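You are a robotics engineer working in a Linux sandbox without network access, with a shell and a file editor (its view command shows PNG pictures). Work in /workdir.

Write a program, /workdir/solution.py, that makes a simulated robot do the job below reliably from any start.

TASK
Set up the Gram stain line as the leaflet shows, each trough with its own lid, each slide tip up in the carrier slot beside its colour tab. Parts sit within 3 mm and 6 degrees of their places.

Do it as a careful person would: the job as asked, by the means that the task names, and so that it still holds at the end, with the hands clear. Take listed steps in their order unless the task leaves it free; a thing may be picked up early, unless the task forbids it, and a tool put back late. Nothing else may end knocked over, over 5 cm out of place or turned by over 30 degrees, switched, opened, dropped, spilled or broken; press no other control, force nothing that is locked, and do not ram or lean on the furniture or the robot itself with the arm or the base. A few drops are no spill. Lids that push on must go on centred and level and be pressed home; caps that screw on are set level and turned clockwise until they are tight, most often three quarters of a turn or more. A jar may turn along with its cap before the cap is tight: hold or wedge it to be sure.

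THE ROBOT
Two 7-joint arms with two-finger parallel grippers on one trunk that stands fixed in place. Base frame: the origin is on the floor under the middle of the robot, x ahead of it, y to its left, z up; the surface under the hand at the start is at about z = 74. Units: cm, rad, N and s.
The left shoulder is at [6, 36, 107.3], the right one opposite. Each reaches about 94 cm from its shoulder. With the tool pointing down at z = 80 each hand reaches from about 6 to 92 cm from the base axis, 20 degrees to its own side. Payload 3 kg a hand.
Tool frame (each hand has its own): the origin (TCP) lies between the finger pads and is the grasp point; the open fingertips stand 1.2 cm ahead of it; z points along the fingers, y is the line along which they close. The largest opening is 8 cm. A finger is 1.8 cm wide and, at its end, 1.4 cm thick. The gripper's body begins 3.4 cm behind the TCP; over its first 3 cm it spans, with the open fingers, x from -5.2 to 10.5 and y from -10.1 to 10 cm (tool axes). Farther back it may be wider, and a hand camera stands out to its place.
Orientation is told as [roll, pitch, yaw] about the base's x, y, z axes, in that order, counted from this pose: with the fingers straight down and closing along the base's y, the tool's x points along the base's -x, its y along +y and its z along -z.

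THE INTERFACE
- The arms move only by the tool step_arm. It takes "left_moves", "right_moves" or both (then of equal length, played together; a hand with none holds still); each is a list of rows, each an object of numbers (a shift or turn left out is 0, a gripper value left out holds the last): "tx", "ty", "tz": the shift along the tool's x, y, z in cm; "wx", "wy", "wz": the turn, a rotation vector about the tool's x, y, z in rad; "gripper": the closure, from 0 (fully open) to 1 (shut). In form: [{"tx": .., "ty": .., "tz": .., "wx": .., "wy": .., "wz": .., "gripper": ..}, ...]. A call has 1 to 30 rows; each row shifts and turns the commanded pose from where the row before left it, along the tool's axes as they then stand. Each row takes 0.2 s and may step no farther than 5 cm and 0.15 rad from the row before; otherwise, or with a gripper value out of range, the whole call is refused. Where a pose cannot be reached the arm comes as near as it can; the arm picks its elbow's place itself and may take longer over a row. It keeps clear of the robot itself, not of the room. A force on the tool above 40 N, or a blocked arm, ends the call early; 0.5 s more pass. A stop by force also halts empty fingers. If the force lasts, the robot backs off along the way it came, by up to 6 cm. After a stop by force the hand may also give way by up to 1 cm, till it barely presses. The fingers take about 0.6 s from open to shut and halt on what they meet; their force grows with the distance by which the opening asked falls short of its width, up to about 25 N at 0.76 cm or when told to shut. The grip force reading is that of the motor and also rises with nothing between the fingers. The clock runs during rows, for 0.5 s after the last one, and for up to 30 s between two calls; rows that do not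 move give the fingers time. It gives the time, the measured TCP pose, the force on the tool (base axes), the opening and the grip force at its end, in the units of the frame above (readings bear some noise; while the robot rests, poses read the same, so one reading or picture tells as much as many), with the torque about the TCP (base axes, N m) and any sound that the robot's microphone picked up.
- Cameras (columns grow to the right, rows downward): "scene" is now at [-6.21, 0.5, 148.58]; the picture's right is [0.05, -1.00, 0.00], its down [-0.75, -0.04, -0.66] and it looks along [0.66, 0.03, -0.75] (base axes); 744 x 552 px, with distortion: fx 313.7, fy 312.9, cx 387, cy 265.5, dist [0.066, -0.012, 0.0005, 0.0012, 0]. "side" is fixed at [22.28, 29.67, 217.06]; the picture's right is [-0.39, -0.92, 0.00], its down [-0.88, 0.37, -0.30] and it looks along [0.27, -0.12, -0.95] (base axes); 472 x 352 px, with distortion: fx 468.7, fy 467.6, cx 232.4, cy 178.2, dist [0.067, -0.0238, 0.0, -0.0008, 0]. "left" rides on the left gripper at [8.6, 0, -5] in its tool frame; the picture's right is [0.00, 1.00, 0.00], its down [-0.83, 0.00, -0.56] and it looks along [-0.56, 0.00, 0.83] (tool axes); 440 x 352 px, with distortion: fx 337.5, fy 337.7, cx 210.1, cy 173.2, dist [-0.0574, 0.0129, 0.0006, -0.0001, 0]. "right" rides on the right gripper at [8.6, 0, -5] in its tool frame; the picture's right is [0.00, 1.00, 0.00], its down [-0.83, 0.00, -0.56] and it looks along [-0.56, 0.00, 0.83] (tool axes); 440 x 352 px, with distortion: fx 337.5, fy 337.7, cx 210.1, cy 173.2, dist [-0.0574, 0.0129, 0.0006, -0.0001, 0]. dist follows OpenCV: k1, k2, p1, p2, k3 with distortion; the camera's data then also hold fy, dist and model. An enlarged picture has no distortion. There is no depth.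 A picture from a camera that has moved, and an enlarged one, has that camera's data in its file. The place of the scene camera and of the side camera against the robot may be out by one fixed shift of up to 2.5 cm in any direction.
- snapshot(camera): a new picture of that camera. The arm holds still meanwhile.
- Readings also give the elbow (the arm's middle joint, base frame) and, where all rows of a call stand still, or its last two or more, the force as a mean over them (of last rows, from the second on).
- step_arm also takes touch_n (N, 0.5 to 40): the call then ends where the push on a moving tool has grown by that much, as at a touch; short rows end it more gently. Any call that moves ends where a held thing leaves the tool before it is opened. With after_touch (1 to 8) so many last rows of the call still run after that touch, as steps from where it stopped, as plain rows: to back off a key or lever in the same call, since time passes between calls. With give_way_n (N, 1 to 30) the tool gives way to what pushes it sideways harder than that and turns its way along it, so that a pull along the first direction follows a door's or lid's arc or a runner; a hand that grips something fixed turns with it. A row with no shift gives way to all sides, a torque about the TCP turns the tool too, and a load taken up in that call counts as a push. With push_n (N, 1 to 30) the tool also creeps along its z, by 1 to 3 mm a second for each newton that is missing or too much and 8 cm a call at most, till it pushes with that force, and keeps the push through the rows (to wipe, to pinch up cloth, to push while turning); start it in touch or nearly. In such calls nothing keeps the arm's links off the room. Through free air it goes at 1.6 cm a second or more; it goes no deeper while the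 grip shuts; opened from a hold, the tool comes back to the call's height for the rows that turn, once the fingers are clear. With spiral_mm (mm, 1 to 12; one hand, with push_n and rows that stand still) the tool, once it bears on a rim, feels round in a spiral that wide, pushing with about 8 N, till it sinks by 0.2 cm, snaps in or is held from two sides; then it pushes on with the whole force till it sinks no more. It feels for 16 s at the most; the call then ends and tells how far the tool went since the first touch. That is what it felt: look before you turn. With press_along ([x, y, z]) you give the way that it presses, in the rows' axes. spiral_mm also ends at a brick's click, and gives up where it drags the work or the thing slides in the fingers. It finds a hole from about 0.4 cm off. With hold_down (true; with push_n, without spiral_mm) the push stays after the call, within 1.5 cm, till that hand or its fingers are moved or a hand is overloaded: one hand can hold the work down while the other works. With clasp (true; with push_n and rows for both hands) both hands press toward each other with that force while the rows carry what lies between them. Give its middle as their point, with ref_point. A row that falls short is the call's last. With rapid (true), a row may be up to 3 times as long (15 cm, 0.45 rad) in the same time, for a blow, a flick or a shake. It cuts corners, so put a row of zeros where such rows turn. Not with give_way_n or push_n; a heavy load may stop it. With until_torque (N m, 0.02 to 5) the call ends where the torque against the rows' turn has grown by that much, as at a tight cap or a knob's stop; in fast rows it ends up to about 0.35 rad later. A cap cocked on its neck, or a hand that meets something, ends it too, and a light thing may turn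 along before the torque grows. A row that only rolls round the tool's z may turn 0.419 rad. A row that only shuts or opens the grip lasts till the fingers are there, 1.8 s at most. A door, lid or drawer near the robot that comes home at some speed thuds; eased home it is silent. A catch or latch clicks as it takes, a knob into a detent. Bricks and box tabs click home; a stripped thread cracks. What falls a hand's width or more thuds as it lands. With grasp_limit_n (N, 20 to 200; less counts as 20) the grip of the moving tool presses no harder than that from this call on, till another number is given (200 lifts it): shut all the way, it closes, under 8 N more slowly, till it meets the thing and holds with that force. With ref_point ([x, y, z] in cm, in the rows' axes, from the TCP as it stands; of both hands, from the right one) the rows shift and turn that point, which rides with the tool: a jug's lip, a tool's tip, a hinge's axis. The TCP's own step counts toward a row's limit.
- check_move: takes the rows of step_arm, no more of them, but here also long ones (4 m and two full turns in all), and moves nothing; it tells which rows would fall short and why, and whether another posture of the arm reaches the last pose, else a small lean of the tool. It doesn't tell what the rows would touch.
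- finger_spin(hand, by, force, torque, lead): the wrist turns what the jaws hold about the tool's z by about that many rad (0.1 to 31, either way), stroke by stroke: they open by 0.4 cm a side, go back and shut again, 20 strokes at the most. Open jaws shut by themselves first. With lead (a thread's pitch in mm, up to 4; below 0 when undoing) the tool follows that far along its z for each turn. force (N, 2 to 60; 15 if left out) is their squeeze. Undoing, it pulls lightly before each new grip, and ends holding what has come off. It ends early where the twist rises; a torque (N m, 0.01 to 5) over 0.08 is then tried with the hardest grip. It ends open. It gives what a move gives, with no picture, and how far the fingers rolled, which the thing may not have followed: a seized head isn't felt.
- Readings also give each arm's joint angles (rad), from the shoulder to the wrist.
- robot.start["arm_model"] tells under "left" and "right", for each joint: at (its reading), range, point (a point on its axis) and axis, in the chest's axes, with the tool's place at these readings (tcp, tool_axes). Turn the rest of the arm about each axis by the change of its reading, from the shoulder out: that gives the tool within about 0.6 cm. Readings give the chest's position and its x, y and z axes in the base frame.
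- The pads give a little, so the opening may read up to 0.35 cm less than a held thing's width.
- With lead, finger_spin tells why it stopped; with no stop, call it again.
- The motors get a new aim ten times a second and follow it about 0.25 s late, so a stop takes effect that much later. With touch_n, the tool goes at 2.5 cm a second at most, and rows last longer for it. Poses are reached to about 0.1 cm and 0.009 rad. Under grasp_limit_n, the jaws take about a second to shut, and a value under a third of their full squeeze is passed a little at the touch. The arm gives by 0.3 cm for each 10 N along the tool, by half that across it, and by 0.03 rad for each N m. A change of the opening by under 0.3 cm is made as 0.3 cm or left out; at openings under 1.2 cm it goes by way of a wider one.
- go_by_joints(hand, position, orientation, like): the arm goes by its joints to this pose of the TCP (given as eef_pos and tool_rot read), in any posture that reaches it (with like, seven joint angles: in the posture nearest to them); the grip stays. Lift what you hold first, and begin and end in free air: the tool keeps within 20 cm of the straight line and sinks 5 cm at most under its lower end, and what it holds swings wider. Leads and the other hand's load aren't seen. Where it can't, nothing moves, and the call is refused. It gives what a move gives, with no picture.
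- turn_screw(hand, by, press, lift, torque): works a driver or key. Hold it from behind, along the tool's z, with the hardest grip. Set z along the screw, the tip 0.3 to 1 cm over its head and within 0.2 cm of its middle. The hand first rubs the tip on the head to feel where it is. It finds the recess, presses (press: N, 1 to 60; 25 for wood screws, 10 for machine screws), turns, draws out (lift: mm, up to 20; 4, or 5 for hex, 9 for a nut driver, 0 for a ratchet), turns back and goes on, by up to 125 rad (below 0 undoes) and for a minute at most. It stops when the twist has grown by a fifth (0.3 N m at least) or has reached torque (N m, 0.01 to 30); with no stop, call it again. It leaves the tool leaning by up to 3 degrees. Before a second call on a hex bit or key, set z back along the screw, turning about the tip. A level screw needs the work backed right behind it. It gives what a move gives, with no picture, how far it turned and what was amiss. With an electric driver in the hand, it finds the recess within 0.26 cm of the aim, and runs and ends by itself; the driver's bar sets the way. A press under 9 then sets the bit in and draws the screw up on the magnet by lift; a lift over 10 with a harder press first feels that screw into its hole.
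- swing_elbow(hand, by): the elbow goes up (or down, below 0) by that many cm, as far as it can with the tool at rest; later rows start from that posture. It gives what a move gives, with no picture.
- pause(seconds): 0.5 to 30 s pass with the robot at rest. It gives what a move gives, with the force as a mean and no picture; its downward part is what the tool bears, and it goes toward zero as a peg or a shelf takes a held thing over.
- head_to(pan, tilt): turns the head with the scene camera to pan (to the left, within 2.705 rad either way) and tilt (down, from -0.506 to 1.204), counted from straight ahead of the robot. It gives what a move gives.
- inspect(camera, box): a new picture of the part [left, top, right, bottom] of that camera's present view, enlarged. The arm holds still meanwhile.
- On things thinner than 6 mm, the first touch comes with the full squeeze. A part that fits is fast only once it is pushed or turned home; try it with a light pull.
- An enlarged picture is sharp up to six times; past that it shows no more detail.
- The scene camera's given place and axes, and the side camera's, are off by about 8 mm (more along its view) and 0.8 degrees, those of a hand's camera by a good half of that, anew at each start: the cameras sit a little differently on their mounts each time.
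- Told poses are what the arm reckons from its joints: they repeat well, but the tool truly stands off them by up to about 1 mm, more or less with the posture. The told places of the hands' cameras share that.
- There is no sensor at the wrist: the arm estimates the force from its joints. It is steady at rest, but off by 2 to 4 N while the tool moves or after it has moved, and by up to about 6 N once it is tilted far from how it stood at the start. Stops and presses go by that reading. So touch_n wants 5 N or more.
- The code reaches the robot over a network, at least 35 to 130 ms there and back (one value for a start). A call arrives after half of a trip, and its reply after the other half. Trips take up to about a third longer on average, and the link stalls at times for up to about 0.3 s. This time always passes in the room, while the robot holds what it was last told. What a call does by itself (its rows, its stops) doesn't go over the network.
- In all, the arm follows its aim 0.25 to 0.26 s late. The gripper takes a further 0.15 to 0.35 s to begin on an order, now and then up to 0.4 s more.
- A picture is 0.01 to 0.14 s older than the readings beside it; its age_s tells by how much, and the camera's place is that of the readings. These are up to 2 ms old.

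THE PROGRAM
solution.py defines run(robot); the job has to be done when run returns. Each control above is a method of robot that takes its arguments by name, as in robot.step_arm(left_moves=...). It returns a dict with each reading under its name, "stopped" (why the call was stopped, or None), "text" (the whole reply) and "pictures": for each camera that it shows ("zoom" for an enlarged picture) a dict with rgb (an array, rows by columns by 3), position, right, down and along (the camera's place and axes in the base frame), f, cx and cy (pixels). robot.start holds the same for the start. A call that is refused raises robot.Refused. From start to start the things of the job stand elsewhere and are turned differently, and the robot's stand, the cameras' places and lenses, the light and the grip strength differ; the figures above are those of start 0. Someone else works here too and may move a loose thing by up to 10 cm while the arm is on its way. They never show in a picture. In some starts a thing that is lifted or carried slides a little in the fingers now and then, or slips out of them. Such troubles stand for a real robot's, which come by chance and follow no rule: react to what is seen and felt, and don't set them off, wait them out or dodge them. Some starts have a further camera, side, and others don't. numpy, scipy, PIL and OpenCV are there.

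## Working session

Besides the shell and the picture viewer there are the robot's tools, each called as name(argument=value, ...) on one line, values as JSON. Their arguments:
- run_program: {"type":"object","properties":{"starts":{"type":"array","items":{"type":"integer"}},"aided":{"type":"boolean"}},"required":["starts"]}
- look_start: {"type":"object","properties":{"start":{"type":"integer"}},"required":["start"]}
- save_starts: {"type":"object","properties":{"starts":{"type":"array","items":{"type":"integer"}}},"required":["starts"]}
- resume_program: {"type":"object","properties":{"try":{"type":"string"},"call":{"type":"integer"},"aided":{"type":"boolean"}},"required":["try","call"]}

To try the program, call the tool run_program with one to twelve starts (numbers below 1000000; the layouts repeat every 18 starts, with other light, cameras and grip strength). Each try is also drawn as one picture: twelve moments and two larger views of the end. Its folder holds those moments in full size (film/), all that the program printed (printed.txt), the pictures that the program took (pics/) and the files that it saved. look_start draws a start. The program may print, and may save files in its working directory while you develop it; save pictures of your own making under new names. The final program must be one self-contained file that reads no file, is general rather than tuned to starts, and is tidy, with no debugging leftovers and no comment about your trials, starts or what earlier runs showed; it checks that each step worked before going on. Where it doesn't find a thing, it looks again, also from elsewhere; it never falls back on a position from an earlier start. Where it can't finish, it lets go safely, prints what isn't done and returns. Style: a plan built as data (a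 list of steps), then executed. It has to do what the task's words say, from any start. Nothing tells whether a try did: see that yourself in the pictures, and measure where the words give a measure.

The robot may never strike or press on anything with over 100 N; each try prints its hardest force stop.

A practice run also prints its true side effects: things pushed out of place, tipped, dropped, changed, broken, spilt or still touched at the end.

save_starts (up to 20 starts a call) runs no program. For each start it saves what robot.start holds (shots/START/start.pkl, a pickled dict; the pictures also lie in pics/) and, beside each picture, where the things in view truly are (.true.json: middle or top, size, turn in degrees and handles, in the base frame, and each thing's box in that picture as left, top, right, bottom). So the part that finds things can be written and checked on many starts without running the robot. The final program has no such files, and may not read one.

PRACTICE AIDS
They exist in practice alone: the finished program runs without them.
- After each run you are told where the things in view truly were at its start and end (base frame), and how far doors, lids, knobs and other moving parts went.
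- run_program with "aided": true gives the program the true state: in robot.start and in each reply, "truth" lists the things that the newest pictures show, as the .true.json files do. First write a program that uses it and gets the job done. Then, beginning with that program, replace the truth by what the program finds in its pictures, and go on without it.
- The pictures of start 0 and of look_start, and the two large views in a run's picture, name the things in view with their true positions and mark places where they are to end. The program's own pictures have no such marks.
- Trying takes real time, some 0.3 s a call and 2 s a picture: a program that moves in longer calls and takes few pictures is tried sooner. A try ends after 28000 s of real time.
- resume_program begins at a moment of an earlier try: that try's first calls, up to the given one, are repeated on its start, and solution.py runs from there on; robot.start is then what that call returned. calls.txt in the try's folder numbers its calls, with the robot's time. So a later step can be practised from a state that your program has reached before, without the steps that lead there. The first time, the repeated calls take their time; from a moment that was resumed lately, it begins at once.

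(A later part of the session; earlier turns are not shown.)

run_program(starts=[45,46,47,48,49,50,51,52,53,54,55,56])

```text
start 45: the program ran to its end; ended at 662 s after 359 calls; force stops 0; side effects: none; picture: runs/017_start45/film.png
truly, at the start (base frame, cm): purple stain trough middle [68.6, -29.0, 77.0], turned -65.0 degrees; purple trough lid middle [60.0, 49.5, 75.3], turned -80.0 degrees; brown stain trough middle [47.6, 34.9, 77.0], turned -91.0 degrees; brown trough lid middle [51.3, -25.6, 75.3], turned 50.0 degrees; white stain trough middle [71.1, -16.3, 77.0], turned -20.0 degrees; white trough lid middle [75.2, 34.6, 75.3], turned -84.0 degrees; red stain trough middle [47.0, 46.1, 77.0], turned -30.0 degrees; red trough lid middle [50.8, -15.9, 75.3], turned 95.0 degrees; drip pan middle [46.0, 22.5, 75.1], turned -121.0 degrees; slide carrier middle [48.2, -0.3, 75.7], turned -17.0 degrees; green-tipped slide middle [72.5, 6.2, 78.6], turned -90.0 degrees; pink-tipped slide middle [72.5, 23.0, 78.6], turned -90.0 degrees; blue-tipped slide middle [72.5, -5.0, 78.6], turned -90.0 degrees; yellow-tipped slide middle [72.2, 11.8, 78.6], turned -90.0 degrees; orange-tipped slide middle [72.5, 17.4, 78.6], turned -90.0 degrees; white-tipped slide middle [72.3, 0.6, 78.6], turned -90.0 degrees
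truly, at the end (base frame, cm): purple stain trough middle [60.2, 25.4, 77.5], turned -90.0 degrees; purple trough lid middle [60.2, 25.3, 81.1], turned -90.0 degrees; brown stain trough middle [60.2, 17.7, 77.5], turned -89.0 degrees; brown trough lid middle [60.2, 17.8, 81.1], turned 90.0 degrees; white stain trough middle [60.2, 10.1, 77.5], turned -90.0 degrees; white trough lid middle [60.2, 10.1, 81.1], turned -90.0 degrees; red stain trough middle [60.2, 2.5, 77.5], turned -90.0 degrees; red trough lid middle [60.2, 2.5, 81.1], turned 90.0 degrees; drip pan middle [60.2, -5.0, 75.6], turned -90.0 degrees; slide carrier middle [60.2, -5.1, 76.6], turned -90.0 degrees; green-tipped slide middle [56.4, -5.1, 79.1], turned -90.0 degrees; pink-tipped slide middle [58.0, -5.2, 79.1], turned -90.0 degrees; blue-tipped slide middle [59.5, -5.1, 79.1], turned -90.0 degrees; yellow-tipped slide middle [61.0, -5.1, 79.1], turned -91.0 degrees; orange-tipped slide middle [62.4, -5.1, 79.1], turned -91.0 degrees; white-tipped slide middle [63.9, -5.2, 79.1], turned -89.0 degrees
purple trough: it slipped out of the right hand
black carrier: it slipped out of the right hand
The stain line is set up.
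clock 661.8 real 1116 calls 359

start 46: the program ran to its end; ended at 698 s after 382 calls; force stops 0; side effects: none; picture: runs/017_start46/film.png
truly, at the start (base frame, cm): purple stain trough middle [61.0, -47.0, 77.0], turned -117.0 degrees; purple trough lid middle [67.9, 34.7, 75.3], turned 155.0 degrees; brown stain trough middle [50.5, 22.9, 77.0], turned -89.0 degrees; brown trough lid middle [49.4, -45.1, 75.3], turned 167.0 degrees; white stain trough middle [70.7, -33.3, 77.0], turned 12.0 degrees; white trough lid middle [78.2, 16.6, 75.3], turned -94.0 degrees; red stain trough middle [54.1, 41.2, 77.0], turned -138.0 degrees; red trough lid middle [49.7, -28.8, 75.3], turned 47.0 degrees; drip pan middle [47.5, 4.0, 75.1], turned -18.0 degrees; slide carrier middle [47.7, -15.2, 75.7], turned -177.0 degrees; green-tipped slide middle [72.6, -8.8, 78.6], turned -90.0 degrees; pink-tipped slide middle [72.5, 8.0, 78.6], turned -90.0 degrees; blue-tipped slide middle [72.6, -20.0, 78.6], turned -90.0 degrees; yellow-tipped slide middle [72.3, -3.2, 78.6], turned -90.0 degrees; orange-tipped slide middle [72.5, 2.4, 78.6], turned -90.0 degrees; white-tipped slide middle [72.3, -14.4, 78.6], turned -90.0 degrees
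truly, at the end (base frame, cm): purple stain trough middle [60.2, 10.3, 77.5], turned -90.0 degrees; purple trough lid middle [60.2, 10.3, 81.1], turned -90.0 degrees; brown stain trough middle [60.2, 2.8, 77.5], turned -90.0 degrees; brown trough lid middle [60.2, 2.7, 81.1], turned 90.0 degrees; white stain trough middle [60.2, -4.9, 77.5], turned -90.0 degrees; white trough lid middle [60.1, -4.9, 81.1], turned -90.0 degrees; red stain trough middle [60.1, -12.5, 77.5], turned -90.0 degrees; red trough lid middle [60.2, -12.4, 81.1], turned 90.0 degrees; drip pan middle [60.2, -20.0, 75.6], turned -90.0 degrees; slide carrier middle [60.1, -20.1, 76.6], turned 90.0 degrees; green-tipped slide middle [56.5, -20.1, 79.1], turned -90.0 degrees; pink-tipped slide middle [57.9, -20.1, 79.1], turned -89.0 degrees; blue-tipped slide middle [59.4, -20.2, 79.1], turned -90.0 degrees; yellow-tipped slide middle [60.9, -20.1, 79.1], turned -90.0 degrees; orange-tipped slide middle [62.4, -20.1, 79.1], turned -90.0 degrees; white-tipped slide middle [63.9, -20.1, 79.1], turned -90.0 degrees
purple trough: it is not where it was
purple lid: it slipped out of the left hand
brown lid: it slipped out of the right hand
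The stain line is set up.
clock 697.7 real 1152 calls 382

start 47: the program ran to its end; ended at 599 s after 335 calls; force stops 0; side effects: none; picture: runs/017_start47/film.png
truly, at the start (base frame, cm): purple stain trough middle [70.9, -35.1, 77.0], turned 98.0 degrees; purple trough lid middle [79.9, 32.5, 75.3], turned -50.0 degrees; brown stain trough middle [52.0, 26.5, 77.0], turned -89.0 degrees; brown trough lid middle [54.0, -36.2, 75.3], turned -55.0 degrees; white stain trough middle [69.5, -25.5, 77.0], turned 121.0 degrees; white trough lid middle [65.7, 27.3, 75.3], turned -109.0 degrees; red stain trough middle [52.2, 37.2, 77.0], turned 45.0 degrees; red trough lid middle [48.3, -24.0, 75.3], turned -106.0 degrees; drip pan middle [46.0, 15.8, 75.1], turned 163.0 degrees; slide carrier middle [45.9, -4.4, 75.7], turned 163.0 degrees; green-tipped slide middle [72.5, -3.8, 78.6], turned -90.0 degrees; pink-tipped slide middle [72.5, 13.0, 78.6], turned -90.0 degrees; blue-tipped slide middle [72.6, -15.0, 78.6], turned -90.0 degrees; yellow-tipped slide middle [72.3, 1.8, 78.6], turned -90.0 degrees; orange-tipped slide middle [72.5, 7.4, 78.6], turned -90.0 degrees; white-tipped slide middle [72.3, -9.4, 78.6], turned -90.0 degrees
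truly, at the end (base frame, cm): purple stain trough middle [60.1, 15.3, 77.5], turned 90.0 degrees; purple trough lid middle [60.2, 15.3, 81.1], turned -90.0 degrees; brown stain trough middle [60.2, 7.7, 77.5], turned -90.0 degrees; brown trough lid middle [60.2, 7.7, 81.1], turned -90.0 degrees; white stain trough middle [60.3, 0.1, 77.5], turned 90.0 degrees; white trough lid middle [60.3, 0.1, 81.1], turned -90.0 degrees; red stain trough middle [60.2, -7.5, 77.5], turned 90.0 degrees; red trough lid middle [60.2, -7.6, 81.1], turned -90.0 degrees; drip pan middle [60.3, -15.0, 75.6], turned 90.0 degrees; slide carrier middle [60.2, -15.1, 76.6], turned 90.0 degrees; green-tipped slide middle [56.5, -15.1, 79.1], turned -90.0 degrees; pink-tipped slide middle [57.9, -15.0, 79.1], turned -91.0 degrees; blue-tipped slide middle [59.4, -15.1, 79.1], turned -90.0 degrees; yellow-tipped slide middle [60.9, -15.1, 79.1], turned -90.0 degrees; orange-tipped slide middle [62.4, -15.1, 79.1], turned -90.0 degrees; white-tipped slide middle [63.9, -15.1, 79.1], turned -90.0 degrees
purple trough: the fingers did not close on it
The stain line is set up.
clock 599.1 real 1009 calls 335

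start 48: the program ran to its end; ended at 537 s after 310 calls; force stops 0; side effects: none; picture: runs/017_start48/film.png
truly, at the start (base frame, cm): purple stain trough middle [68.6, -50.7, 77.0], turned 3.0 degrees; purple trough lid middle [78.1, 32.2, 75.3], turned 60.0 degrees; brown stain trough middle [49.7, 19.4, 77.0], turned 98.0 degrees; brown trough lid middle [51.5, -52.2, 75.3], turned -140.0 degrees; white stain trough middle [65.6, -34.7, 77.0], turned 38.0 degrees; white trough lid middle [69.3, 17.9, 75.3], turned 60.0 degrees; red stain trough middle [52.3, 36.6, 77.0], turned 158.0 degrees; red trough lid middle [52.2, -33.1, 75.3], turned 81.0 degrees; drip pan middle [47.8, 1.1, 75.1], turned 165.0 degrees; slide carrier middle [44.2, -13.5, 75.7], turned 0.0 degrees; green-tipped slide middle [72.6, -8.8, 78.6], turned -90.0 degrees; pink-tipped slide middle [72.5, 8.0, 78.6], turned -90.0 degrees; blue-tipped slide middle [72.6, -20.0, 78.6], turned -90.0 degrees; yellow-tipped slide middle [72.3, -3.2, 78.6], turned -90.0 degrees; orange-tipped slide middle [72.5, 2.4, 78.6], turned -90.0 degrees; white-tipped slide middle [72.3, -14.4, 78.6], turned -90.0 degrees
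truly, at the end (base frame, cm): purple stain trough middle [60.2, 10.3, 77.5], turned -90.0 degrees; purple trough lid middle [60.1, 10.3, 81.1], turned 90.0 degrees; brown stain trough middle [60.2, 2.7, 77.5], turned 90.0 degrees; brown trough lid middle [60.2, 2.7, 81.1], turned -90.0 degrees; white stain trough middle [60.2, -4.9, 77.5], turned -90.0 degrees; white trough lid middle [60.2, -4.8, 81.1], turned 91.0 degrees; red stain trough middle [60.2, -12.5, 77.5], turned -90.0 degrees; red trough lid middle [60.2, -12.5, 81.1], turned 90.0 degrees; drip pan middle [60.2, -20.1, 75.6], turned 90.0 degrees; slide carrier middle [60.2, -20.3, 76.6], turned -90.0 degrees; green-tipped slide middle [56.5, -20.3, 79.1], turned -90.0 degrees; pink-tipped slide middle [57.9, -20.4, 79.1], turned -90.0 degrees; blue-tipped slide middle [59.5, -20.4, 79.1], turned -90.0 degrees; yellow-tipped slide middle [60.9, -20.3, 79.1], turned -90.0 degrees; orange-tipped slide middle [62.4, -20.3, 79.1], turned -89.0 degrees; white-tipped slide middle [63.9, -20.3, 79.1], turned -89.0 degrees
The stain line is set up.
clock 536.7 real 922 calls 310

start 49: the program ran to its end; ended at 606 s after 334 calls; force stops 0; side effects: none; picture: runs/017_start49/film.png
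truly, at the start (base frame, cm): purple stain trough middle [77.4, -46.1, 77.0], turned 130.0 degrees; purple trough lid middle [77.0, 30.7, 75.3], turned -158.0 degrees; brown stain trough middle [53.2, 23.5, 77.0], turned 114.0 degrees; brown trough lid middle [63.5, -39.0, 75.3], turned -172.0 degrees; white stain trough middle [76.2, -31.6, 77.0], turned -30.0 degrees; white trough lid middle [76.2, 19.1, 75.3], turned 73.0 degrees; red stain trough middle [56.2, 40.2, 77.0], turned -106.0 degrees; red trough lid middle [50.8, -28.5, 75.3], turned -131.0 degrees; drip pan middle [50.6, 10.5, 75.1], turned 82.0 degrees; slide carrier middle [50.9, -5.1, 75.7], turned 159.0 degrees; green-tipped slide middle [77.6, -8.8, 78.6], turned -90.0 degrees; pink-tipped slide middle [77.5, 8.0, 78.6], turned -90.0 degrees; blue-tipped slide middle [77.6, -20.0, 78.6], turned -90.0 degrees; yellow-tipped slide middle [77.3, -3.2, 78.6], turned -90.0 degrees; orange-tipped slide middle [77.5, 2.4, 78.6], turned -90.0 degrees; white-tipped slide middle [77.3, -14.4, 78.6], turned -90.0 degrees
truly, at the end (base frame, cm): purple stain trough middle [65.1, 10.3, 77.5], turned 90.0 degrees; purple trough lid middle [65.1, 10.3, 81.1], turned -90.0 degrees; brown stain trough middle [65.2, 2.7, 77.5], turned 90.0 degrees; brown trough lid middle [65.3, 2.8, 81.1], turned 90.0 degrees; white stain trough middle [65.3, -4.9, 77.5], turned -90.0 degrees; white trough lid middle [65.3, -4.9, 81.1], turned 90.0 degrees; red stain trough middle [65.2, -12.5, 77.5], turned -90.0 degrees; red trough lid middle [65.2, -12.5, 81.1], turned -90.0 degrees; drip pan middle [65.2, -20.0, 75.6], turned 90.0 degrees; slide carrier middle [65.2, -20.0, 76.6], turned 90.0 degrees; green-tipped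 slide middle [61.4, -20.0, 79.1], turned -90.0 degrees; pink-tipped slide middle [63.0, -19.9, 79.1], turned -90.0 degrees; blue-tipped slide middle [64.4, -20.0, 79.1], turned -90.0 degrees; yellow-tipped slide middle [66.0, -20.0, 79.1], turned -90.0 degrees; orange-tipped slide middle [67.4, -19.9, 79.1], turned -90.0 degrees; white-tipped slide middle [69.0, -20.0, 79.1], turned -90.0 degrees
purple lid: the fingers did not close on it
The stain line is set up.
clock 605.5 real 1017 calls 334

start 50: the program ran to its end; ended at 564 s after 311 calls; force stops 0; side effects: none; picture: runs/017_start50/film.png
truly, at the start (base frame, cm): purple stain trough middle [67.7, -34.9, 77.0], turned -55.0 degrees; purple trough lid middle [72.7, 51.6, 75.3], turned 76.0 degrees; brown stain trough middle [51.0, 35.3, 77.0], turned -101.0 degrees; brown trough lid middle [52.0, -29.0, 75.3], turned -79.0 degrees; white stain trough middle [66.6, -17.2, 77.0], turned -80.0 degrees; white trough lid middle [66.5, 36.4, 75.3], turned 73.0 degrees; red stain trough middle [53.5, 50.6, 77.0], turned -96.0 degrees; red trough lid middle [45.6, -16.3, 75.3], turned 169.0 degrees; drip pan middle [45.9, 23.1, 75.1], turned -174.0 degrees; slide carrier middle [45.9, 2.4, 75.7], turned -60.0 degrees; green-tipped slide middle [72.5, 6.2, 78.6], turned -90.0 degrees; pink-tipped slide middle [72.5, 23.0, 78.6], turned -90.0 degrees; blue-tipped slide middle [72.5, -5.0, 78.6], turned -90.0 degrees; yellow-tipped slide middle [72.3, 11.8, 78.6], turned -90.0 degrees; orange-tipped slide middle [72.5, 17.4, 78.6], turned -90.0 degrees; white-tipped slide middle [72.3, 0.6, 78.6], turned -90.0 degrees
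truly, at the end (base frame, cm): purple stain trough middle [60.1, 25.3, 77.5], turned -90.0 degrees; purple trough lid middle [60.2, 25.3, 81.1], turned 90.0 degrees; brown stain trough middle [60.1, 17.6, 77.5], turned -90.0 degrees; brown trough lid middle [60.1, 17.7, 81.1], turned -90.0 degrees; white stain trough middle [60.3, 10.0, 77.5], turned -90.0 degrees; white trough lid middle [60.2, 10.0, 81.1], turned 90.0 degrees; red stain trough middle [60.2, 2.5, 77.5], turned -90.0 degrees; red trough lid middle [60.2, 2.6, 81.1], turned 90.0 degrees; drip pan middle [60.2, -5.1, 75.6], turned 90.0 degrees; slide carrier middle [60.3, -5.2, 76.6], turned -90.0 degrees; green-tipped slide middle [56.6, -5.2, 79.1], turned -90.0 degrees; pink-tipped slide middle [58.1, -5.2, 79.1], turned -91.0 degrees; blue-tipped slide middle [59.5, -5.3, 79.1], turned -91.0 degrees; yellow-tipped slide middle [60.9, -5.2, 79.1], turned -90.0 degrees; orange-tipped slide middle [62.5, -5.3, 79.1], turned -90.0 degrees; white-tipped slide middle [63.9, -5.2, 79.1], turned -90.0 degrees
The stain line is set up.
clock 563.7 real 958 calls 311

start 51: the program ran to its end; ended at 528 s after 307 calls; force stops 0; side effects: none; picture: runs/017_start51/film.png
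truly, at the start (base frame, cm): purple stain trough middle [59.4, -36.3, 77.0], turned -103.0 degrees; purple trough lid middle [52.9, 46.9, 75.3], turned -38.0 degrees; brown stain trough middle [42.5, 36.1, 77.0], turned -79.0 degrees; brown trough lid middle [43.9, -42.0, 75.3], turned -122.0 degrees; white stain trough middle [56.7, -26.7, 77.0], turned -68.0 degrees; white trough lid middle [57.6, 34.1, 75.3], turned -117.0 degrees; red stain trough middle [39.8, 48.2, 77.0], turned -32.0 degrees; red trough lid middle [40.0, -24.6, 75.3], turned 18.0 degrees; drip pan middle [36.3, 16.2, 75.1], turned -21.0 degrees; slide carrier middle [38.0, -9.0, 75.7], turned 24.0 degrees; green-tipped slide middle [62.5, 1.2, 78.6], turned -90.0 degrees; pink-tipped slide middle [62.5, 18.0, 78.6], turned -90.0 degrees; blue-tipped slide middle [62.5, -10.0, 78.6], turned -90.0 degrees; yellow-tipped slide middle [62.3, 6.8, 78.6], turned -90.0 degrees; orange-tipped slide middle [62.5, 12.4, 78.6], turned -90.0 degrees; white-tipped slide middle [62.3, -4.4, 78.6], turned -90.0 degrees
truly, at the end (base frame, cm): purple stain trough middle [50.2, 20.3, 77.5], turned -90.0 degrees; purple trough lid middle [50.2, 20.3, 81.1], turned -90.0 degrees; brown stain trough middle [50.2, 12.7, 77.5], turned -90.0 degrees; brown trough lid middle [50.2, 12.7, 81.1], turned -90.0 degrees; white stain trough middle [50.2, 5.2, 77.5], turned -90.0 degrees; white trough lid middle [50.2, 5.1, 81.1], turned -90.0 degrees; red stain trough middle [50.2, -2.5, 77.5], turned -90.0 degrees; red trough lid middle [50.2, -2.5, 81.1], turned -90.0 degrees; drip pan middle [50.2, -10.2, 75.6], turned -90.0 degrees; slide carrier middle [50.2, -10.2, 76.6], turned 90.0 degrees; green-tipped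 slide middle [46.4, -10.1, 79.1], turned -90.0 degrees; pink-tipped slide middle [47.9, -10.2, 79.1], turned -91.0 degrees; blue-tipped slide middle [49.4, -10.2, 79.1], turned -90.0 degrees; yellow-tipped slide middle [50.9, -10.2, 79.1], turned -90.0 degrees; orange-tipped slide middle [52.4, -10.1, 79.1], turned -90.0 degrees; white-tipped slide middle [53.9, -10.1, 79.1], turned -90.0 degrees
The stain line is set up.
clock 527.9 real 927 calls 307

start 52: the program ran to its end; ended at 644 s after 356 calls; force stops 0; side effects: none; picture: runs/017_start52/film.png
truly, at the start (base frame, cm): purple stain trough middle [65.2, -50.8, 77.0], turned 109.0 degrees; purple trough lid middle [62.8, 36.1, 75.3], turned -34.0 degrees; brown stain trough middle [42.4, 20.5, 77.0], turned 156.0 degrees; brown trough lid middle [44.9, -51.5, 75.3], turned -67.0 degrees; white stain trough middle [59.0, -37.6, 77.0], turned 166.0 degrees; white trough lid middle [60.4, 21.6, 75.3], turned 90.0 degrees; red stain trough middle [44.7, 36.1, 77.0], turned 67.0 degrees; red trough lid middle [45.1, -33.7, 75.3], turned -96.0 degrees; drip pan middle [40.7, 5.9, 75.1], turned 10.0 degrees; slide carrier middle [42.7, -17.0, 75.7], turned 1.0 degrees; green-tipped slide middle [67.5, -8.8, 78.6], turned -90.0 degrees; pink-tipped slide middle [67.5, 8.0, 78.6], turned -90.0 degrees; blue-tipped slide middle [67.5, -20.0, 78.6], turned -90.0 degrees; yellow-tipped slide middle [67.3, -3.2, 78.6], turned -90.0 degrees; orange-tipped slide middle [67.5, 2.4, 78.6], turned -90.0 degrees; white-tipped slide middle [67.3, -14.4, 78.6], turned -90.0 degrees
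truly, at the end (base frame, cm): purple stain trough middle [55.2, 10.3, 77.5], turned 90.0 degrees; purple trough lid middle [55.2, 10.3, 81.1], turned 90.0 degrees; brown stain trough middle [55.1, 2.8, 77.5], turned 90.0 degrees; brown trough lid middle [55.2, 2.8, 81.1], turned -90.0 degrees; white stain trough middle [55.2, -5.0, 77.5], turned 90.0 degrees; white trough lid middle [55.2, -5.0, 81.1], turned 90.0 degrees; red stain trough middle [55.2, -12.5, 77.5], turned 90.0 degrees; red trough lid middle [55.1, -12.5, 81.1], turned -90.0 degrees; drip pan middle [55.2, -20.1, 75.6], turned 90.0 degrees; slide carrier middle [55.3, -20.3, 76.6], turned -89.0 degrees; green-tipped slide middle [51.5, -20.4, 79.1], turned -90.0 degrees; pink-tipped slide middle [53.1, -20.3, 79.1], turned -91.0 degrees; blue-tipped slide middle [54.7, -20.3, 79.1], turned -89.0 degrees; yellow-tipped slide middle [56.1, -20.3, 79.1], turned -89.0 degrees; orange-tipped slide middle [57.6, -20.3, 79.1], turned -89.0 degrees; white-tipped slide middle [59.1, -20.3, 79.1], turned -89.0 degrees
purple trough: the fingers did not close on it
brown lid: it slipped out of the right hand
The stain line is set up.
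clock 644.0 real 1144 calls 356

start 53: the program ran to its end; ended at 703 s after 391 calls; force stops 0; side effects: none; picture: runs/017_start53/film.png
truly, at the start (base frame, cm): purple stain trough middle [59.6, -43.0, 77.0], turned -170.0 degrees; purple trough lid middle [72.3, 43.6, 75.3], turned 118.0 degrees; brown stain trough middle [49.8, 30.3, 77.0], turned -122.0 degrees; brown trough lid middle [48.4, -34.0, 75.3], turned -107.0 degrees; white stain trough middle [66.2, -25.1, 77.0], turned -120.0 degrees; white trough lid middle [74.8, 31.4, 75.3], turned -94.0 degrees; red stain trough middle [54.1, 45.7, 77.0], turned 144.0 degrees; red trough lid middle [48.8, -21.0, 75.3], turned -76.0 degrees; drip pan middle [45.9, 16.6, 75.1], turned -75.0 degrees; slide carrier middle [45.1, -3.6, 75.7], turned -11.0 degrees; green-tipped slide middle [72.5, 1.2, 78.6], turned -90.0 degrees; pink-tipped slide middle [72.5, 18.0, 78.6], turned -90.0 degrees; blue-tipped slide middle [72.6, -10.0, 78.6], turned -90.0 degrees; yellow-tipped slide middle [72.2, 6.8, 78.6], turned -90.0 degrees; orange-tipped slide middle [72.5, 12.4, 78.6], turned -90.0 degrees; white-tipped slide middle [72.3, -4.4, 78.6], turned -90.0 degrees
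truly, at the end (base frame, cm): purple stain trough middle [60.1, 20.3, 77.5], turned 90.0 degrees; purple trough lid middle [60.2, 20.3, 81.1], turned 90.0 degrees; brown stain trough middle [60.1, 12.8, 77.5], turned -90.0 degrees; brown trough lid middle [60.2, 12.8, 81.1], turned -90.0 degrees; white stain trough middle [60.2, 5.1, 77.5], turned -90.0 degrees; white trough lid middle [60.2, 5.1, 81.1], turned -90.0 degrees; red stain trough middle [60.2, -2.5, 77.5], turned 90.0 degrees; red trough lid middle [60.2, -2.5, 81.1], turned -90.0 degrees; drip pan middle [60.2, -10.1, 75.6], turned -90.0 degrees; slide carrier middle [60.1, -10.2, 76.6], turned -90.0 degrees; green-tipped slide middle [56.4, -10.1, 79.1], turned -90.0 degrees; pink-tipped slide middle [57.8, -10.2, 79.1], turned -89.0 degrees; blue-tipped slide middle [59.3, -10.2, 79.1], turned -90.0 degrees; yellow-tipped slide middle [60.8, -10.2, 79.1], turned -91.0 degrees; orange-tipped slide middle [62.3, -10.2, 79.1], turned -89.0 degrees; white-tipped slide middle [63.8, -10.2, 79.1], turned -91.0 degrees
white trough: it slipped out of the right hand
white trough: it slipped out of the right hand
The stain line is set up.
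clock 703.1 real 1187 calls 391

start 54: the program ran to its end; ended at 775 s after 396 calls; force stops 0; side effects: none; picture: runs/017_start54/film.png
truly, at the start (base frame, cm): purple stain trough middle [70.2, -30.5, 77.0], turned 160.0 degrees; purple trough lid middle [74.0, 47.6, 75.3], turned -179.0 degrees; brown stain trough middle [47.3, 33.7, 77.0], turned -166.0 degrees; brown trough lid middle [52.3, -38.5, 75.3], turned 76.0 degrees; white stain trough middle [72.2, -17.1, 77.0], turned -51.0 degrees; white trough lid middle [59.9, 39.0, 75.3], turned 178.0 degrees; red stain trough middle [54.3, 52.5, 77.0], turned 35.0 degrees; red trough lid middle [50.9, -17.0, 75.3], turned 80.0 degrees; drip pan middle [45.9, 21.6, 75.1], turned -75.0 degrees; slide carrier middle [45.6, 10.3, 75.7], turned -177.0 degrees; green-tipped slide middle [72.5, 6.2, 78.6], turned -90.0 degrees; pink-tipped slide middle [72.5, 23.0, 78.6], turned -90.0 degrees; blue-tipped slide middle [72.5, -5.0, 78.6], turned -90.0 degrees; yellow-tipped slide middle [72.2, 11.8, 78.6], turned -90.0 degrees; orange-tipped slide middle [72.5, 17.4, 78.6], turned -90.0 degrees; white-tipped slide middle [72.3, 0.6, 78.6], turned -90.0 degrees
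truly, at the end (base frame, cm): purple stain trough middle [60.2, 25.4, 77.5], turned 90.0 degrees; purple trough lid middle [60.5, 25.4, 81.5], turned -90.0 degrees; brown stain trough middle [60.2, 17.7, 77.5], turned -90.0 degrees; brown trough lid middle [60.1, 17.8, 81.1], turned 90.0 degrees; white stain trough middle [60.2, 10.1, 77.5], turned -90.0 degrees; white trough lid middle [60.2, 10.2, 81.1], turned -90.0 degrees; red stain trough middle [60.2, 2.5, 77.5], turned 90.0 degrees; red trough lid middle [60.2, 2.5, 81.1], turned 90.0 degrees; drip pan middle [60.2, -5.1, 75.6], turned -90.0 degrees; slide carrier middle [60.2, -5.1, 76.6], turned 90.0 degrees; green-tipped slide middle [56.4, -5.1, 79.1], turned -90.0 degrees; pink-tipped slide middle [58.0, -5.2, 79.1], turned -91.0 degrees; blue-tipped slide middle [59.5, -5.2, 79.1], turned -90.0 degrees; yellow-tipped slide middle [61.0, -5.1, 79.1], turned -90.0 degrees; orange-tipped slide middle [62.5, -5.2, 79.1], turned -91.0 degrees; white-tipped slide middle [63.9, -5.2, 79.1], turned -90.0 degrees
purple trough: it slipped out of the right hand
The stain line is set up.
clock 775.2 real 1357 calls 396

start 55: the program ran to its end; ended at 674 s after 368 calls; force stops 0; side effects: none; picture: runs/017_start55/film.png
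truly, at the start (base frame, cm): purple stain trough middle [61.9, -39.6, 77.0], turned 87.0 degrees; purple trough lid middle [70.9, 35.9, 75.3], turned -86.0 degrees; brown stain trough middle [54.0, 20.4, 77.0], turned -74.0 degrees; brown trough lid middle [58.9, -55.7, 75.3], turned -89.0 degrees; white stain trough middle [76.2, -34.1, 77.0], turned -143.0 degrees; white trough lid middle [76.1, 21.7, 75.3], turned 66.0 degrees; red stain trough middle [52.2, 32.8, 77.0], turned -88.0 degrees; red trough lid middle [52.7, -31.7, 75.3], turned 92.0 degrees; drip pan middle [52.4, 2.0, 75.1], turned 165.0 degrees; slide carrier middle [51.1, -16.0, 75.7], turned 16.0 degrees; green-tipped slide middle [77.5, -8.8, 78.6], turned -90.0 degrees; pink-tipped slide middle [77.5, 8.0, 78.6], turned -90.0 degrees; blue-tipped slide middle [77.5, -20.0, 78.6], turned -90.0 degrees; yellow-tipped slide middle [77.3, -3.2, 78.6], turned -90.0 degrees; orange-tipped slide middle [77.5, 2.4, 78.6], turned -90.0 degrees; white-tipped slide middle [77.3, -14.4, 78.6], turned -90.0 degrees
truly, at the end (base frame, cm): purple stain trough middle [65.1, 10.4, 77.5], turned 90.0 degrees; purple trough lid middle [65.1, 10.3, 81.1], turned -90.0 degrees; brown stain trough middle [65.2, 2.6, 77.5], turned -90.0 degrees; brown trough lid middle [65.2, 2.7, 81.1], turned -90.0 degrees; white stain trough middle [65.2, -4.9, 77.5], turned 90.0 degrees; white trough lid middle [65.2, -4.9, 81.1], turned 90.0 degrees; red stain trough middle [65.1, -12.5, 77.5], turned -90.0 degrees; red trough lid middle [65.2, -12.5, 81.1], turned 90.0 degrees; drip pan middle [65.2, -20.1, 75.6], turned -90.0 degrees; slide carrier middle [65.2, -20.1, 76.6], turned -90.0 degrees; green-tipped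 slide middle [61.6, -20.1, 79.1], turned -90.0 degrees; pink-tipped slide middle [63.0, -20.1, 79.1], turned -90.0 degrees; blue-tipped slide middle [64.4, -20.1, 79.1], turned -90.0 degrees; yellow-tipped slide middle [66.0, -20.1, 79.1], turned -90.0 degrees; orange-tipped slide middle [67.4, -20.0, 79.1], turned -90.0 degrees; white-tipped slide middle [69.0, -20.0, 79.1], turned -90.0 degrees
purple trough: it is not where it was
teal drip pan: it slipped out of the right hand
The stain line is set up.
clock 674.2 real 1149 calls 368

start 56: the program ran to its end; ended at 604 s after 338 calls; force stops 0; side effects: none; picture: runs/017_start56/film.png
truly, at the start (base frame, cm): purple stain trough middle [76.1, -40.6, 77.0], turned -20.0 degrees; purple trough lid middle [69.9, 35.4, 75.3], turned 86.0 degrees; brown stain trough middle [53.2, 25.0, 77.0], turned -94.0 degrees; brown trough lid middle [58.2, -43.9, 75.3], turned -114.0 degrees; white stain trough middle [61.9, -31.2, 77.0], turned -106.0 degrees; white trough lid middle [68.9, 26.5, 75.3], turned -86.0 degrees; red stain trough middle [48.7, 39.8, 77.0], turned 132.0 degrees; red trough lid middle [47.5, -28.5, 75.3], turned 37.0 degrees; drip pan middle [46.1, 3.1, 75.1], turned 168.0 degrees; slide carrier middle [44.8, -13.1, 75.7], turned -1.0 degrees; green-tipped slide middle [72.5, -3.8, 78.6], turned -90.0 degrees; pink-tipped slide middle [72.5, 13.0, 78.6], turned -90.0 degrees; blue-tipped slide middle [72.6, -15.0, 78.6], turned -90.0 degrees; yellow-tipped slide middle [72.3, 1.8, 78.6], turned -90.0 degrees; orange-tipped slide middle [72.5, 7.4, 78.6], turned -90.0 degrees; white-tipped slide middle [72.3, -9.4, 78.6], turned -90.0 degrees
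truly, at the end (base frame, cm): purple stain trough middle [60.1, 15.3, 77.5], turned -90.0 degrees; purple trough lid middle [60.2, 15.3, 81.1], turned 90.0 degrees; brown stain trough middle [60.1, 7.7, 77.5], turned -90.0 degrees; brown trough lid middle [60.2, 7.7, 81.1], turned -90.0 degrees; white stain trough middle [60.2, 0.1, 77.5], turned -90.0 degrees; white trough lid middle [60.3, 0.1, 81.1], turned -90.0 degrees; red stain trough middle [60.2, -7.5, 77.5], turned 90.0 degrees; red trough lid middle [60.2, -7.4, 81.1], turned -90.0 degrees; drip pan middle [60.2, -15.0, 75.6], turned 90.0 degrees; slide carrier middle [60.3, -15.0, 76.6], turned -90.0 degrees; green-tipped slide middle [56.5, -14.9, 79.1], turned -90.0 degrees; pink-tipped slide middle [58.1, -14.9, 79.1], turned -90.0 degrees; blue-tipped slide middle [59.6, -15.0, 79.1], turned -90.0 degrees; yellow-tipped slide middle [61.1, -15.0, 79.1], turned -90.0 degrees; orange-tipped slide middle [62.6, -14.9, 79.1], turned -90.0 degrees; white-tipped slide middle [64.1, -15.0, 79.1], turned -90.0 degrees
brown trough: the hand met something on its way down
The stain line is set up.
clock 604.2 real 1034 calls 338
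```

```bash
cd /workdir && grep -n -E "purple (lid|trough)|review" runs/017_start54/log.txt | cut -c1-230 | head -40
```

```text
30: 64.3 choose purple trough ('right', 4.8, '[56.84 25.36 80.08|0.000 -0.300 0.003]', '[69.06 -33.53 79.58|0.000 -0.300 1.223]') (0.3s)
37: 93.7 pick purple trough (True, '[70.26 -30.51 73.94|-0.003 -0.002 1.212]', '') (1.4s)
44:100.8 release right purple trough ('[70.25 -30.55 81.05|-0.002 0.000 1.211]', '') (0.0s)
45:100.8 recover right purple trough  (0.7s)
52:120.9 IDENT purple trough 4 target [ 75.09 -36.5   76.46] (array([ 75.05, -36.64,  76.23]), 'tilt 90')  (13s)
53:120.9 find_again purple trough [72.26 -35.51 76.46|1.571 0.000 1.185] (14.1s)
54:120.9 choose purple trough None (0.0s)
55:120.9 choose purple trough None (0.0s)
56:120.9 choose purple trough None (0.0s)
57:120.9 choose purple trough None (0.0s)
58:120.9 detour purple trough  (0.0s)
59:120.9 choose purple trough None (0.0s)
61:140.2 free_spots purple trough 18 (1.3s)
62:140.2 choose purple trough None (0.0s)
63:140.2 choose purple trough ('right', np.float64(6.0), '[47.08 -24.48 84.09|0.000 1.047 1.050]', '[73.31 -40.90 78.06|-0.000 -0.524 1.185]') (0.5s)
64:140.2 detour purple trough  (2.2s)
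71:152.2 pick purple trough (True, '[72.36 -35.62 76.35|1.570 0.000 1.187]', '') (1.0s)
79:166.1 release right purple trough ('[43.55 -24.53 79.42|-0.890 1.565 -1.415]', '') (0.0s)
80:166.1 choose purple trough None (0.0s)
81:166.1 choose purple trough None (0.0s)
82:166.1 choose purple trough None (0.0s)
83:166.1 detour purple trough  (0.0s)
84:166.1 choose purple trough ('right', np.float64(4.8), '[55.54 25.36 79.76|0.000 0.524 -3.139]', '[48.04 -27.11 84.04|0.009 -1.044 2.609]') (0.3s)
91:178.7 pick purple trough (True, '[43.50 -24.49 79.53|1.863 1.570 1.340]', '') (1.0s)
102:194.3 release right purple trough ('[60.24 25.33 74.63|-0.001 -0.016 0.002]', '') (0.0s)
105:194.3 inspect_seat purple trough (True, '[60.14 25.37 74.56|0.000 0.000 0.003]') (0.7s)
177:291.6 choose purple lid ('left', 1.4, '[60.14 25.37 82.31|0.000 -0.000 0.003]', '[73.72 47.63 76.51|0.000 -0.000 -1.563]') (0.5s)
184:302.7 pick purple lid (True, '[73.94 47.60 73.99|0.002 -0.000 1.582]', '') (0.8s)
239:403.7 release left purple lid ('[60.48 25.48 79.93|0.001 0.002 3.141]', '') (0.0s)
242:403.7 inspect_seat purple lid (True, '[60.14 25.37 79.86|0.000 0.000 0.003]') (1.1s)
532:775.2 review [] (1.8s)
```

View /workdir/runs/017_start54/film.png

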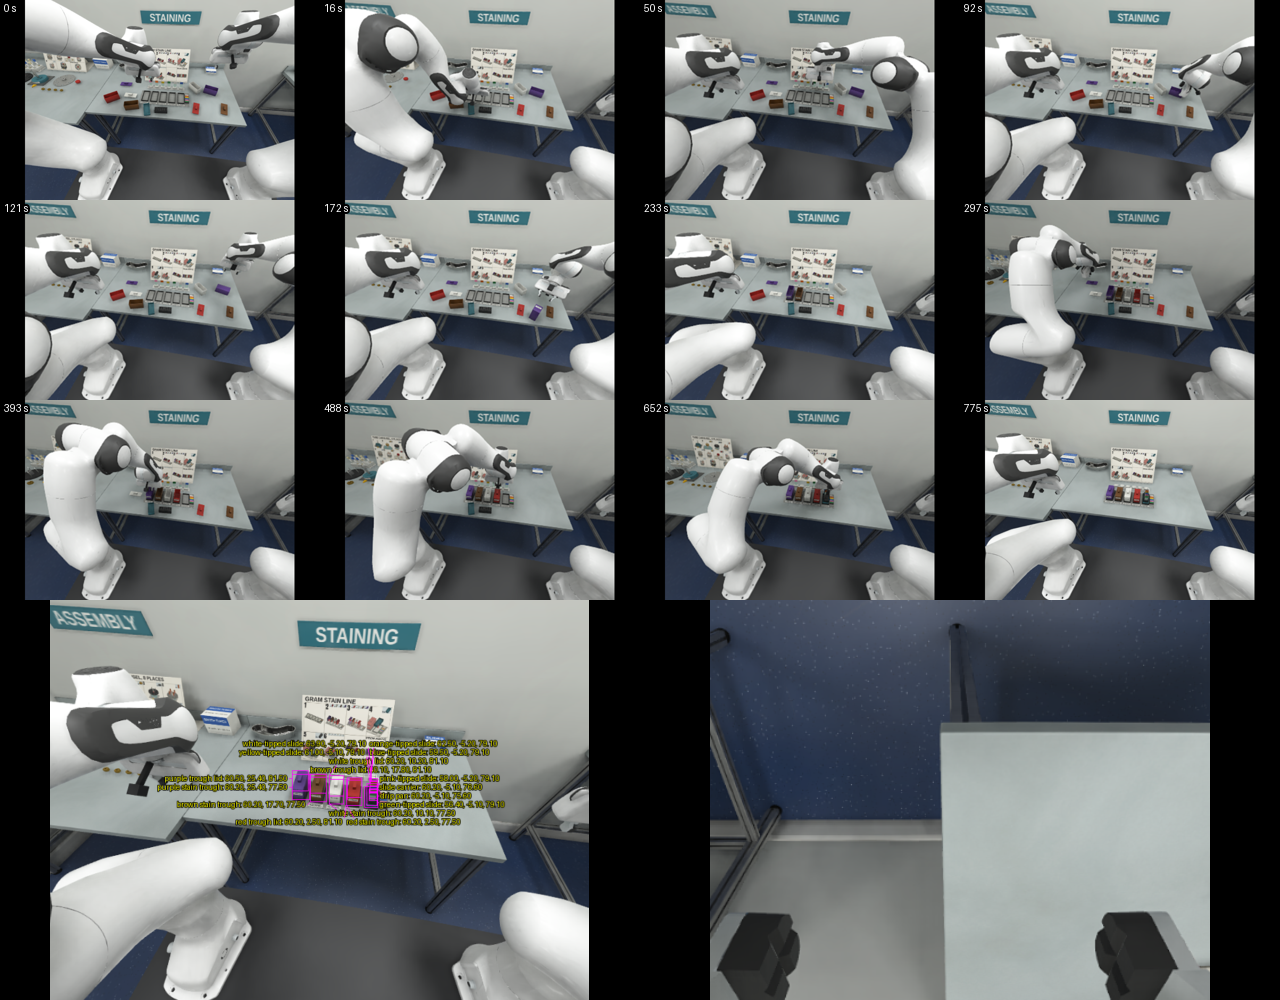

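```bash
cd /workdir && sed -n 177,243p runs/017_start54/log.txt | cut -c1-190; ls runs/017_start54/ov | sed -n 1,200p | grep -E '^(1[2-7])' | tr '\n' ' '
```

```text
291.6 choose purple lid ('left', 1.4, '[60.14 25.37 82.31|0.000 -0.000 0.003]', '[73.72 47.63 76.51|0.000 -0.000 -1.563]') (0.5s)
296.7   #161 l 16  [73.74, 47.67, 84.37] [-0.002, -0.002, -1.56] F [-0.9, -1.9, 0.1] o 2.57   
296.7     track purple [-0.03 -0.24 -0.04|0.000 -0.000 0.003] 1.00
296.7     track purple [-0.02 0.06 -0.04|0.000 -0.000 0.003] 1.00
301.5   #164 l 17 {'touch_n': 7.0} [74.01, 47.53, 76.51] [-0.002, -0.002, -1.56] F [-1.8, -1.3, 0.3] o 2.57   
302.7   #165 l 1 {'grasp_limit_n': 200} [74.0, 47.53, 76.52] [-0.002, -0.002, -1.56] F [-1.9, -1.5, 0.6] o 1.33   
302.7     settle purple [73.94 47.60 73.99|0.002 -0.000 1.582] 0.99
302.7 pick purple lid (True, '[73.94 47.60 73.99|0.002 -0.000 1.582]', '') (0.8s)
308.0   #167 l 21  [60.16, 25.4, 84.92] [0.002, 0.0, -0.003] F [-0.5, -0.1, 0.6] o 1.33   
308.0     track purple [-0.01 0.01 -0.01|-0.002 0.001 0.001] 1.00
308.0 check_hold left ('[60.08 25.41 82.40|-0.003 -0.001 3.138]', '') (0.1s)
309.5   #169 l 4 {'touch_n': 7.0} [60.28, 25.38, 83.8] [0.002, 0.0, 0.005] F [0.9, 0.8, 1.9] o 1.33   
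309.5     track purple [-0.01 0.01 -0.00|-0.002 -0.001 0.001] 0.98
309.5 check_hold left ('[60.15 25.39 81.26|-0.003 -0.001 -3.136]', '') (0.1s)
309.5     fit [-0.006 -0.028 -0.043 -0.001] [0.7  0.42 0.79 0.   0.  ]
312.0   #171 l 10 {'touch_n': 7.0} [60.33, 25.34, 83.48] [0.004, -0.009, 0.005] F [-1.4, -1.1, 2.9] o 1.33 the force on the tool changed by  
321.5   #172 l 2 {'push_n': 10, 'spiral_mm': 5, 'press_along': [0.008999878500492206, -0.0039998273348673405, 0.9999515006080383]} [59.95, 25.22, 82.87] [-0.003, -0.061, -0.004] F [-0.1, -0.
321.5     track purple [0.04 0.01 -0.08|0.000 -0.016 0.000] 0.91
321.5 check_hold left ('[60.00 25.23 80.34|0.005 0.060 3.139]', '') (0.1s)
323.2   #174 l 5  [59.98, 25.27, 84.07] [-0.003, -0.061, -0.004] F [-0.3, 0.4, 0.2] o 1.33   
323.2     track purple [0.01 0.01 -0.13|-0.000 -0.011 -0.000] 0.95
323.2 check_hold left ('[60.06 25.27 81.41|0.004 0.070 3.140]', '') (0.1s)
323.2     fit [ 0.04  -0.044 -0.033 -0.001] [0.95 0.21 0.64 0.   0.  ]
325.2   #176 l 4  [60.05, 25.29, 83.96] [-0.004, 0.009, -0.005] F [-2.2, -0.5, 0.2] o 1.33   
325.2     track purple [-0.01 0.00 0.03|-0.000 -0.009 -0.000] 0.99
325.2 check_hold left ('[59.96 25.30 81.28|0.004 0.000 3.138]', '') (0.2s)
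325.2     fit [ 0.02  -0.032 -0.04  -0.001] [0.84 0.38 0.79 0.   0.  ]
328.3   #178 l 10 {'touch_n': 7.0} [60.14, 25.34, 83.22] [0.0, 0.002, 0.005] F [-0.7, -0.5, 1.5] o 1.33 the force on the tool changed by  
345.5   #179 l 2 {'push_n': 10, 'spiral_mm': 5, 'press_along': [-0.001999998666666811, -2.2217674206480298e-18, 0.9999980000006666]} [59.89, 25.46, 82.82] [-0.01, -0.012, -0.007] F [-2.5, -5
345.5     track purple [-0.01 0.00 -0.01|-0.000 -0.007 0.001] 0.75
345.5 check_hold left ('[59.84 25.47 80.18|0.010 0.022 3.136]', '') (0.5s)
347.6   #181 l 5  [59.79, 25.67, 83.67] [-0.002, -0.019, -0.005] F [0.5, 0.5, -1.5] o 1.33   
347.6     track purple [-0.02 0.00 -0.02|0.000 -0.004 0.000] 0.76
347.6 check_hold left ('[59.78 25.69 81.00|0.001 0.029 3.137]', '') (0.4s)
347.6     fit [ 0.015 -0.055 -0.05  -0.001] [0.72 0.57 0.77 0.   0.  ]
350.0   #183 l 4  [60.0, 25.33, 83.9] [-0.005, 0.012, 0.003] F [-1.3, -1.5, 0.1] o 1.33   
350.0     track purple [-0.01 0.00 -0.02|0.000 -0.008 0.000] 0.79
350.0 check_hold left ('[59.92 25.33 81.22|0.004 -0.003 -3.137]', '') (0.3s)
350.0     fit [ 0.023 -0.063 -0.066 -0.   ] [0.69 0.64 0.8  0.   0.  ]
353.2   #185 l 10 {'touch_n': 7.0} [60.06, 25.26, 82.92] [-0.004, 0.0, 0.003] F [-1.4, -0.7, 1.7] o 1.33 the force on the tool changed by  
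370.4   #186 l 2 {'push_n': 10, 'spiral_mm': 5, 'press_along': [1.216310668114513e-16, 0.003999989333341867, 0.9999920000106667]} [59.82, 25.26, 82.51] [-0.005, 0.072, 0.014] F [9.8, 0.8, 7.
370.4     track purple [-0.02 0.01 -0.02|0.000 -0.004 0.000] 0.71
370.4 check_hold left ('[59.57 25.27 79.87|0.006 -0.062 -3.127]', '') (0.4s)
372.6   #188 l 5  [59.35, 25.25, 83.69] [-0.009, 0.094, 0.019] F [-1.8, 0.9, 0.4] o 1.33   
372.6     track purple [-0.02 0.01 0.00|-0.000 -0.002 0.000] 0.75
372.6 check_hold left ('[59.01 25.23 81.06|0.009 -0.084 -3.121]', '') (0.3s)
372.6     fit [ 0.001 -0.036  0.001 -0.   ] [0.85 0.75 0.75 0.   0.  ]
376.5   #190 l 13 {'touch_n': 7.0} [60.18, 25.35, 82.81] [0.002, 0.016, 0.0] F [-1.1, -1.6, 0.4] o 1.33 the force on the tool changed by  
392.6   #191 l 2 {'push_n': 10, 'spiral_mm': 5, 'press_along': [-0.015999317342071297, -0.0019997426722988833, 0.9998700029873046]} [60.36, 25.56, 82.29] [-0.011, 0.08, -0.012] F [-1.2, -1.2
392.6     track purple [0.01 -0.01 -0.01|-0.002 -0.005 0.004] 0.85
392.6 check_hold left ('[60.06 25.59 79.63|0.011 -0.070 3.131]', '') (0.1s)
394.7   #193 l 6  [60.32, 25.63, 84.29] [-0.012, 0.08, -0.012] F [-0.3, -1.9, -1.3] o 1.33   
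394.7     track purple [0.01 -0.01 0.00|-0.003 -0.008 0.004] 0.80
394.7 check_hold left ('[60.06 25.66 81.64|0.011 -0.072 3.131]', '') (0.4s)
394.7     fit [ 0.026  0.028 -0.029 -0.001] [0.62 0.86 0.75 0.   0.  ]
396.9   #195 l 4  [60.49, 25.39, 83.88] [-0.002, 0.012, -0.002] F [-1.7, -0.1, -0.9] o 1.33   
396.9     track purple [-0.00 -0.01 0.03|-0.003 -0.009 0.003] 0.80
396.9 check_hold left ('[60.40 25.44 81.24|0.001 -0.003 -3.141]', '') (0.5s)
396.9     fit [ 0.018  0.026 -0.027 -0.001] [0.61 0.85 0.71 0.   0.  ]
400.7   #197 l 10 {'touch_n': 7.0} [60.51, 25.47, 82.62] [0.0, 0.007, -0.002] F [-1.9, 0.3, 3.0] o 1.33 the force on the tool changed by  
401.7   #198 l 1  [60.5, 25.47, 82.61] [0.0, 0.005, 0.0] F [-2.3, 0.6, 2.2] o 2.52   
403.7   #199 l 7  [60.52, 25.48, 90.59] [0.0, 0.005, 0.0] F [-0.7, -0.4, 0.2] o 2.52   
403.7 release left purple lid ('[60.48 25.48 79.93|0.001 0.002 3.141]', '') (0.0s)
403.7     fit [ 0.038 -0.034 -0.002 -0.001] [0.62 0.9  0.87 0.68 0.  ]
403.7     track purple [0.14 0.11 0.11|-0.003 0.002 -0.002] 0.75
403.7 inspect_seat purple lid (True, '[60.14 25.37 79.86|0.000 0.000 0.003]') (1.1s)
408.1   #201 l 12  [31.91, 49.8, 104.06] [-0.002, 0.0, 0.002] F [-0.9, -1.0, -1.1] o 7.98   
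120_022_track.jpg 122_023_track.jpg 126_024_track.jpg 131_025_track.jpg 131_026_track.jpg 134_027_settle.jpg 136_028_track.jpg 138_029_track.jpg 142_030_track.jpg 148_031_track.jpg 148_032_track.jpg 151_033_settle.jpg 153_034_track.jpg 155_035_track.jpg 159_036_track.jpg 163_037_track.jpg 163_038_track.jpg 166_039_settle.jpg 168_040_track.jpg 170_041_track.jpg 173_042_track.jpg 175_043_track.jpg 177_044_track.jpg 
```

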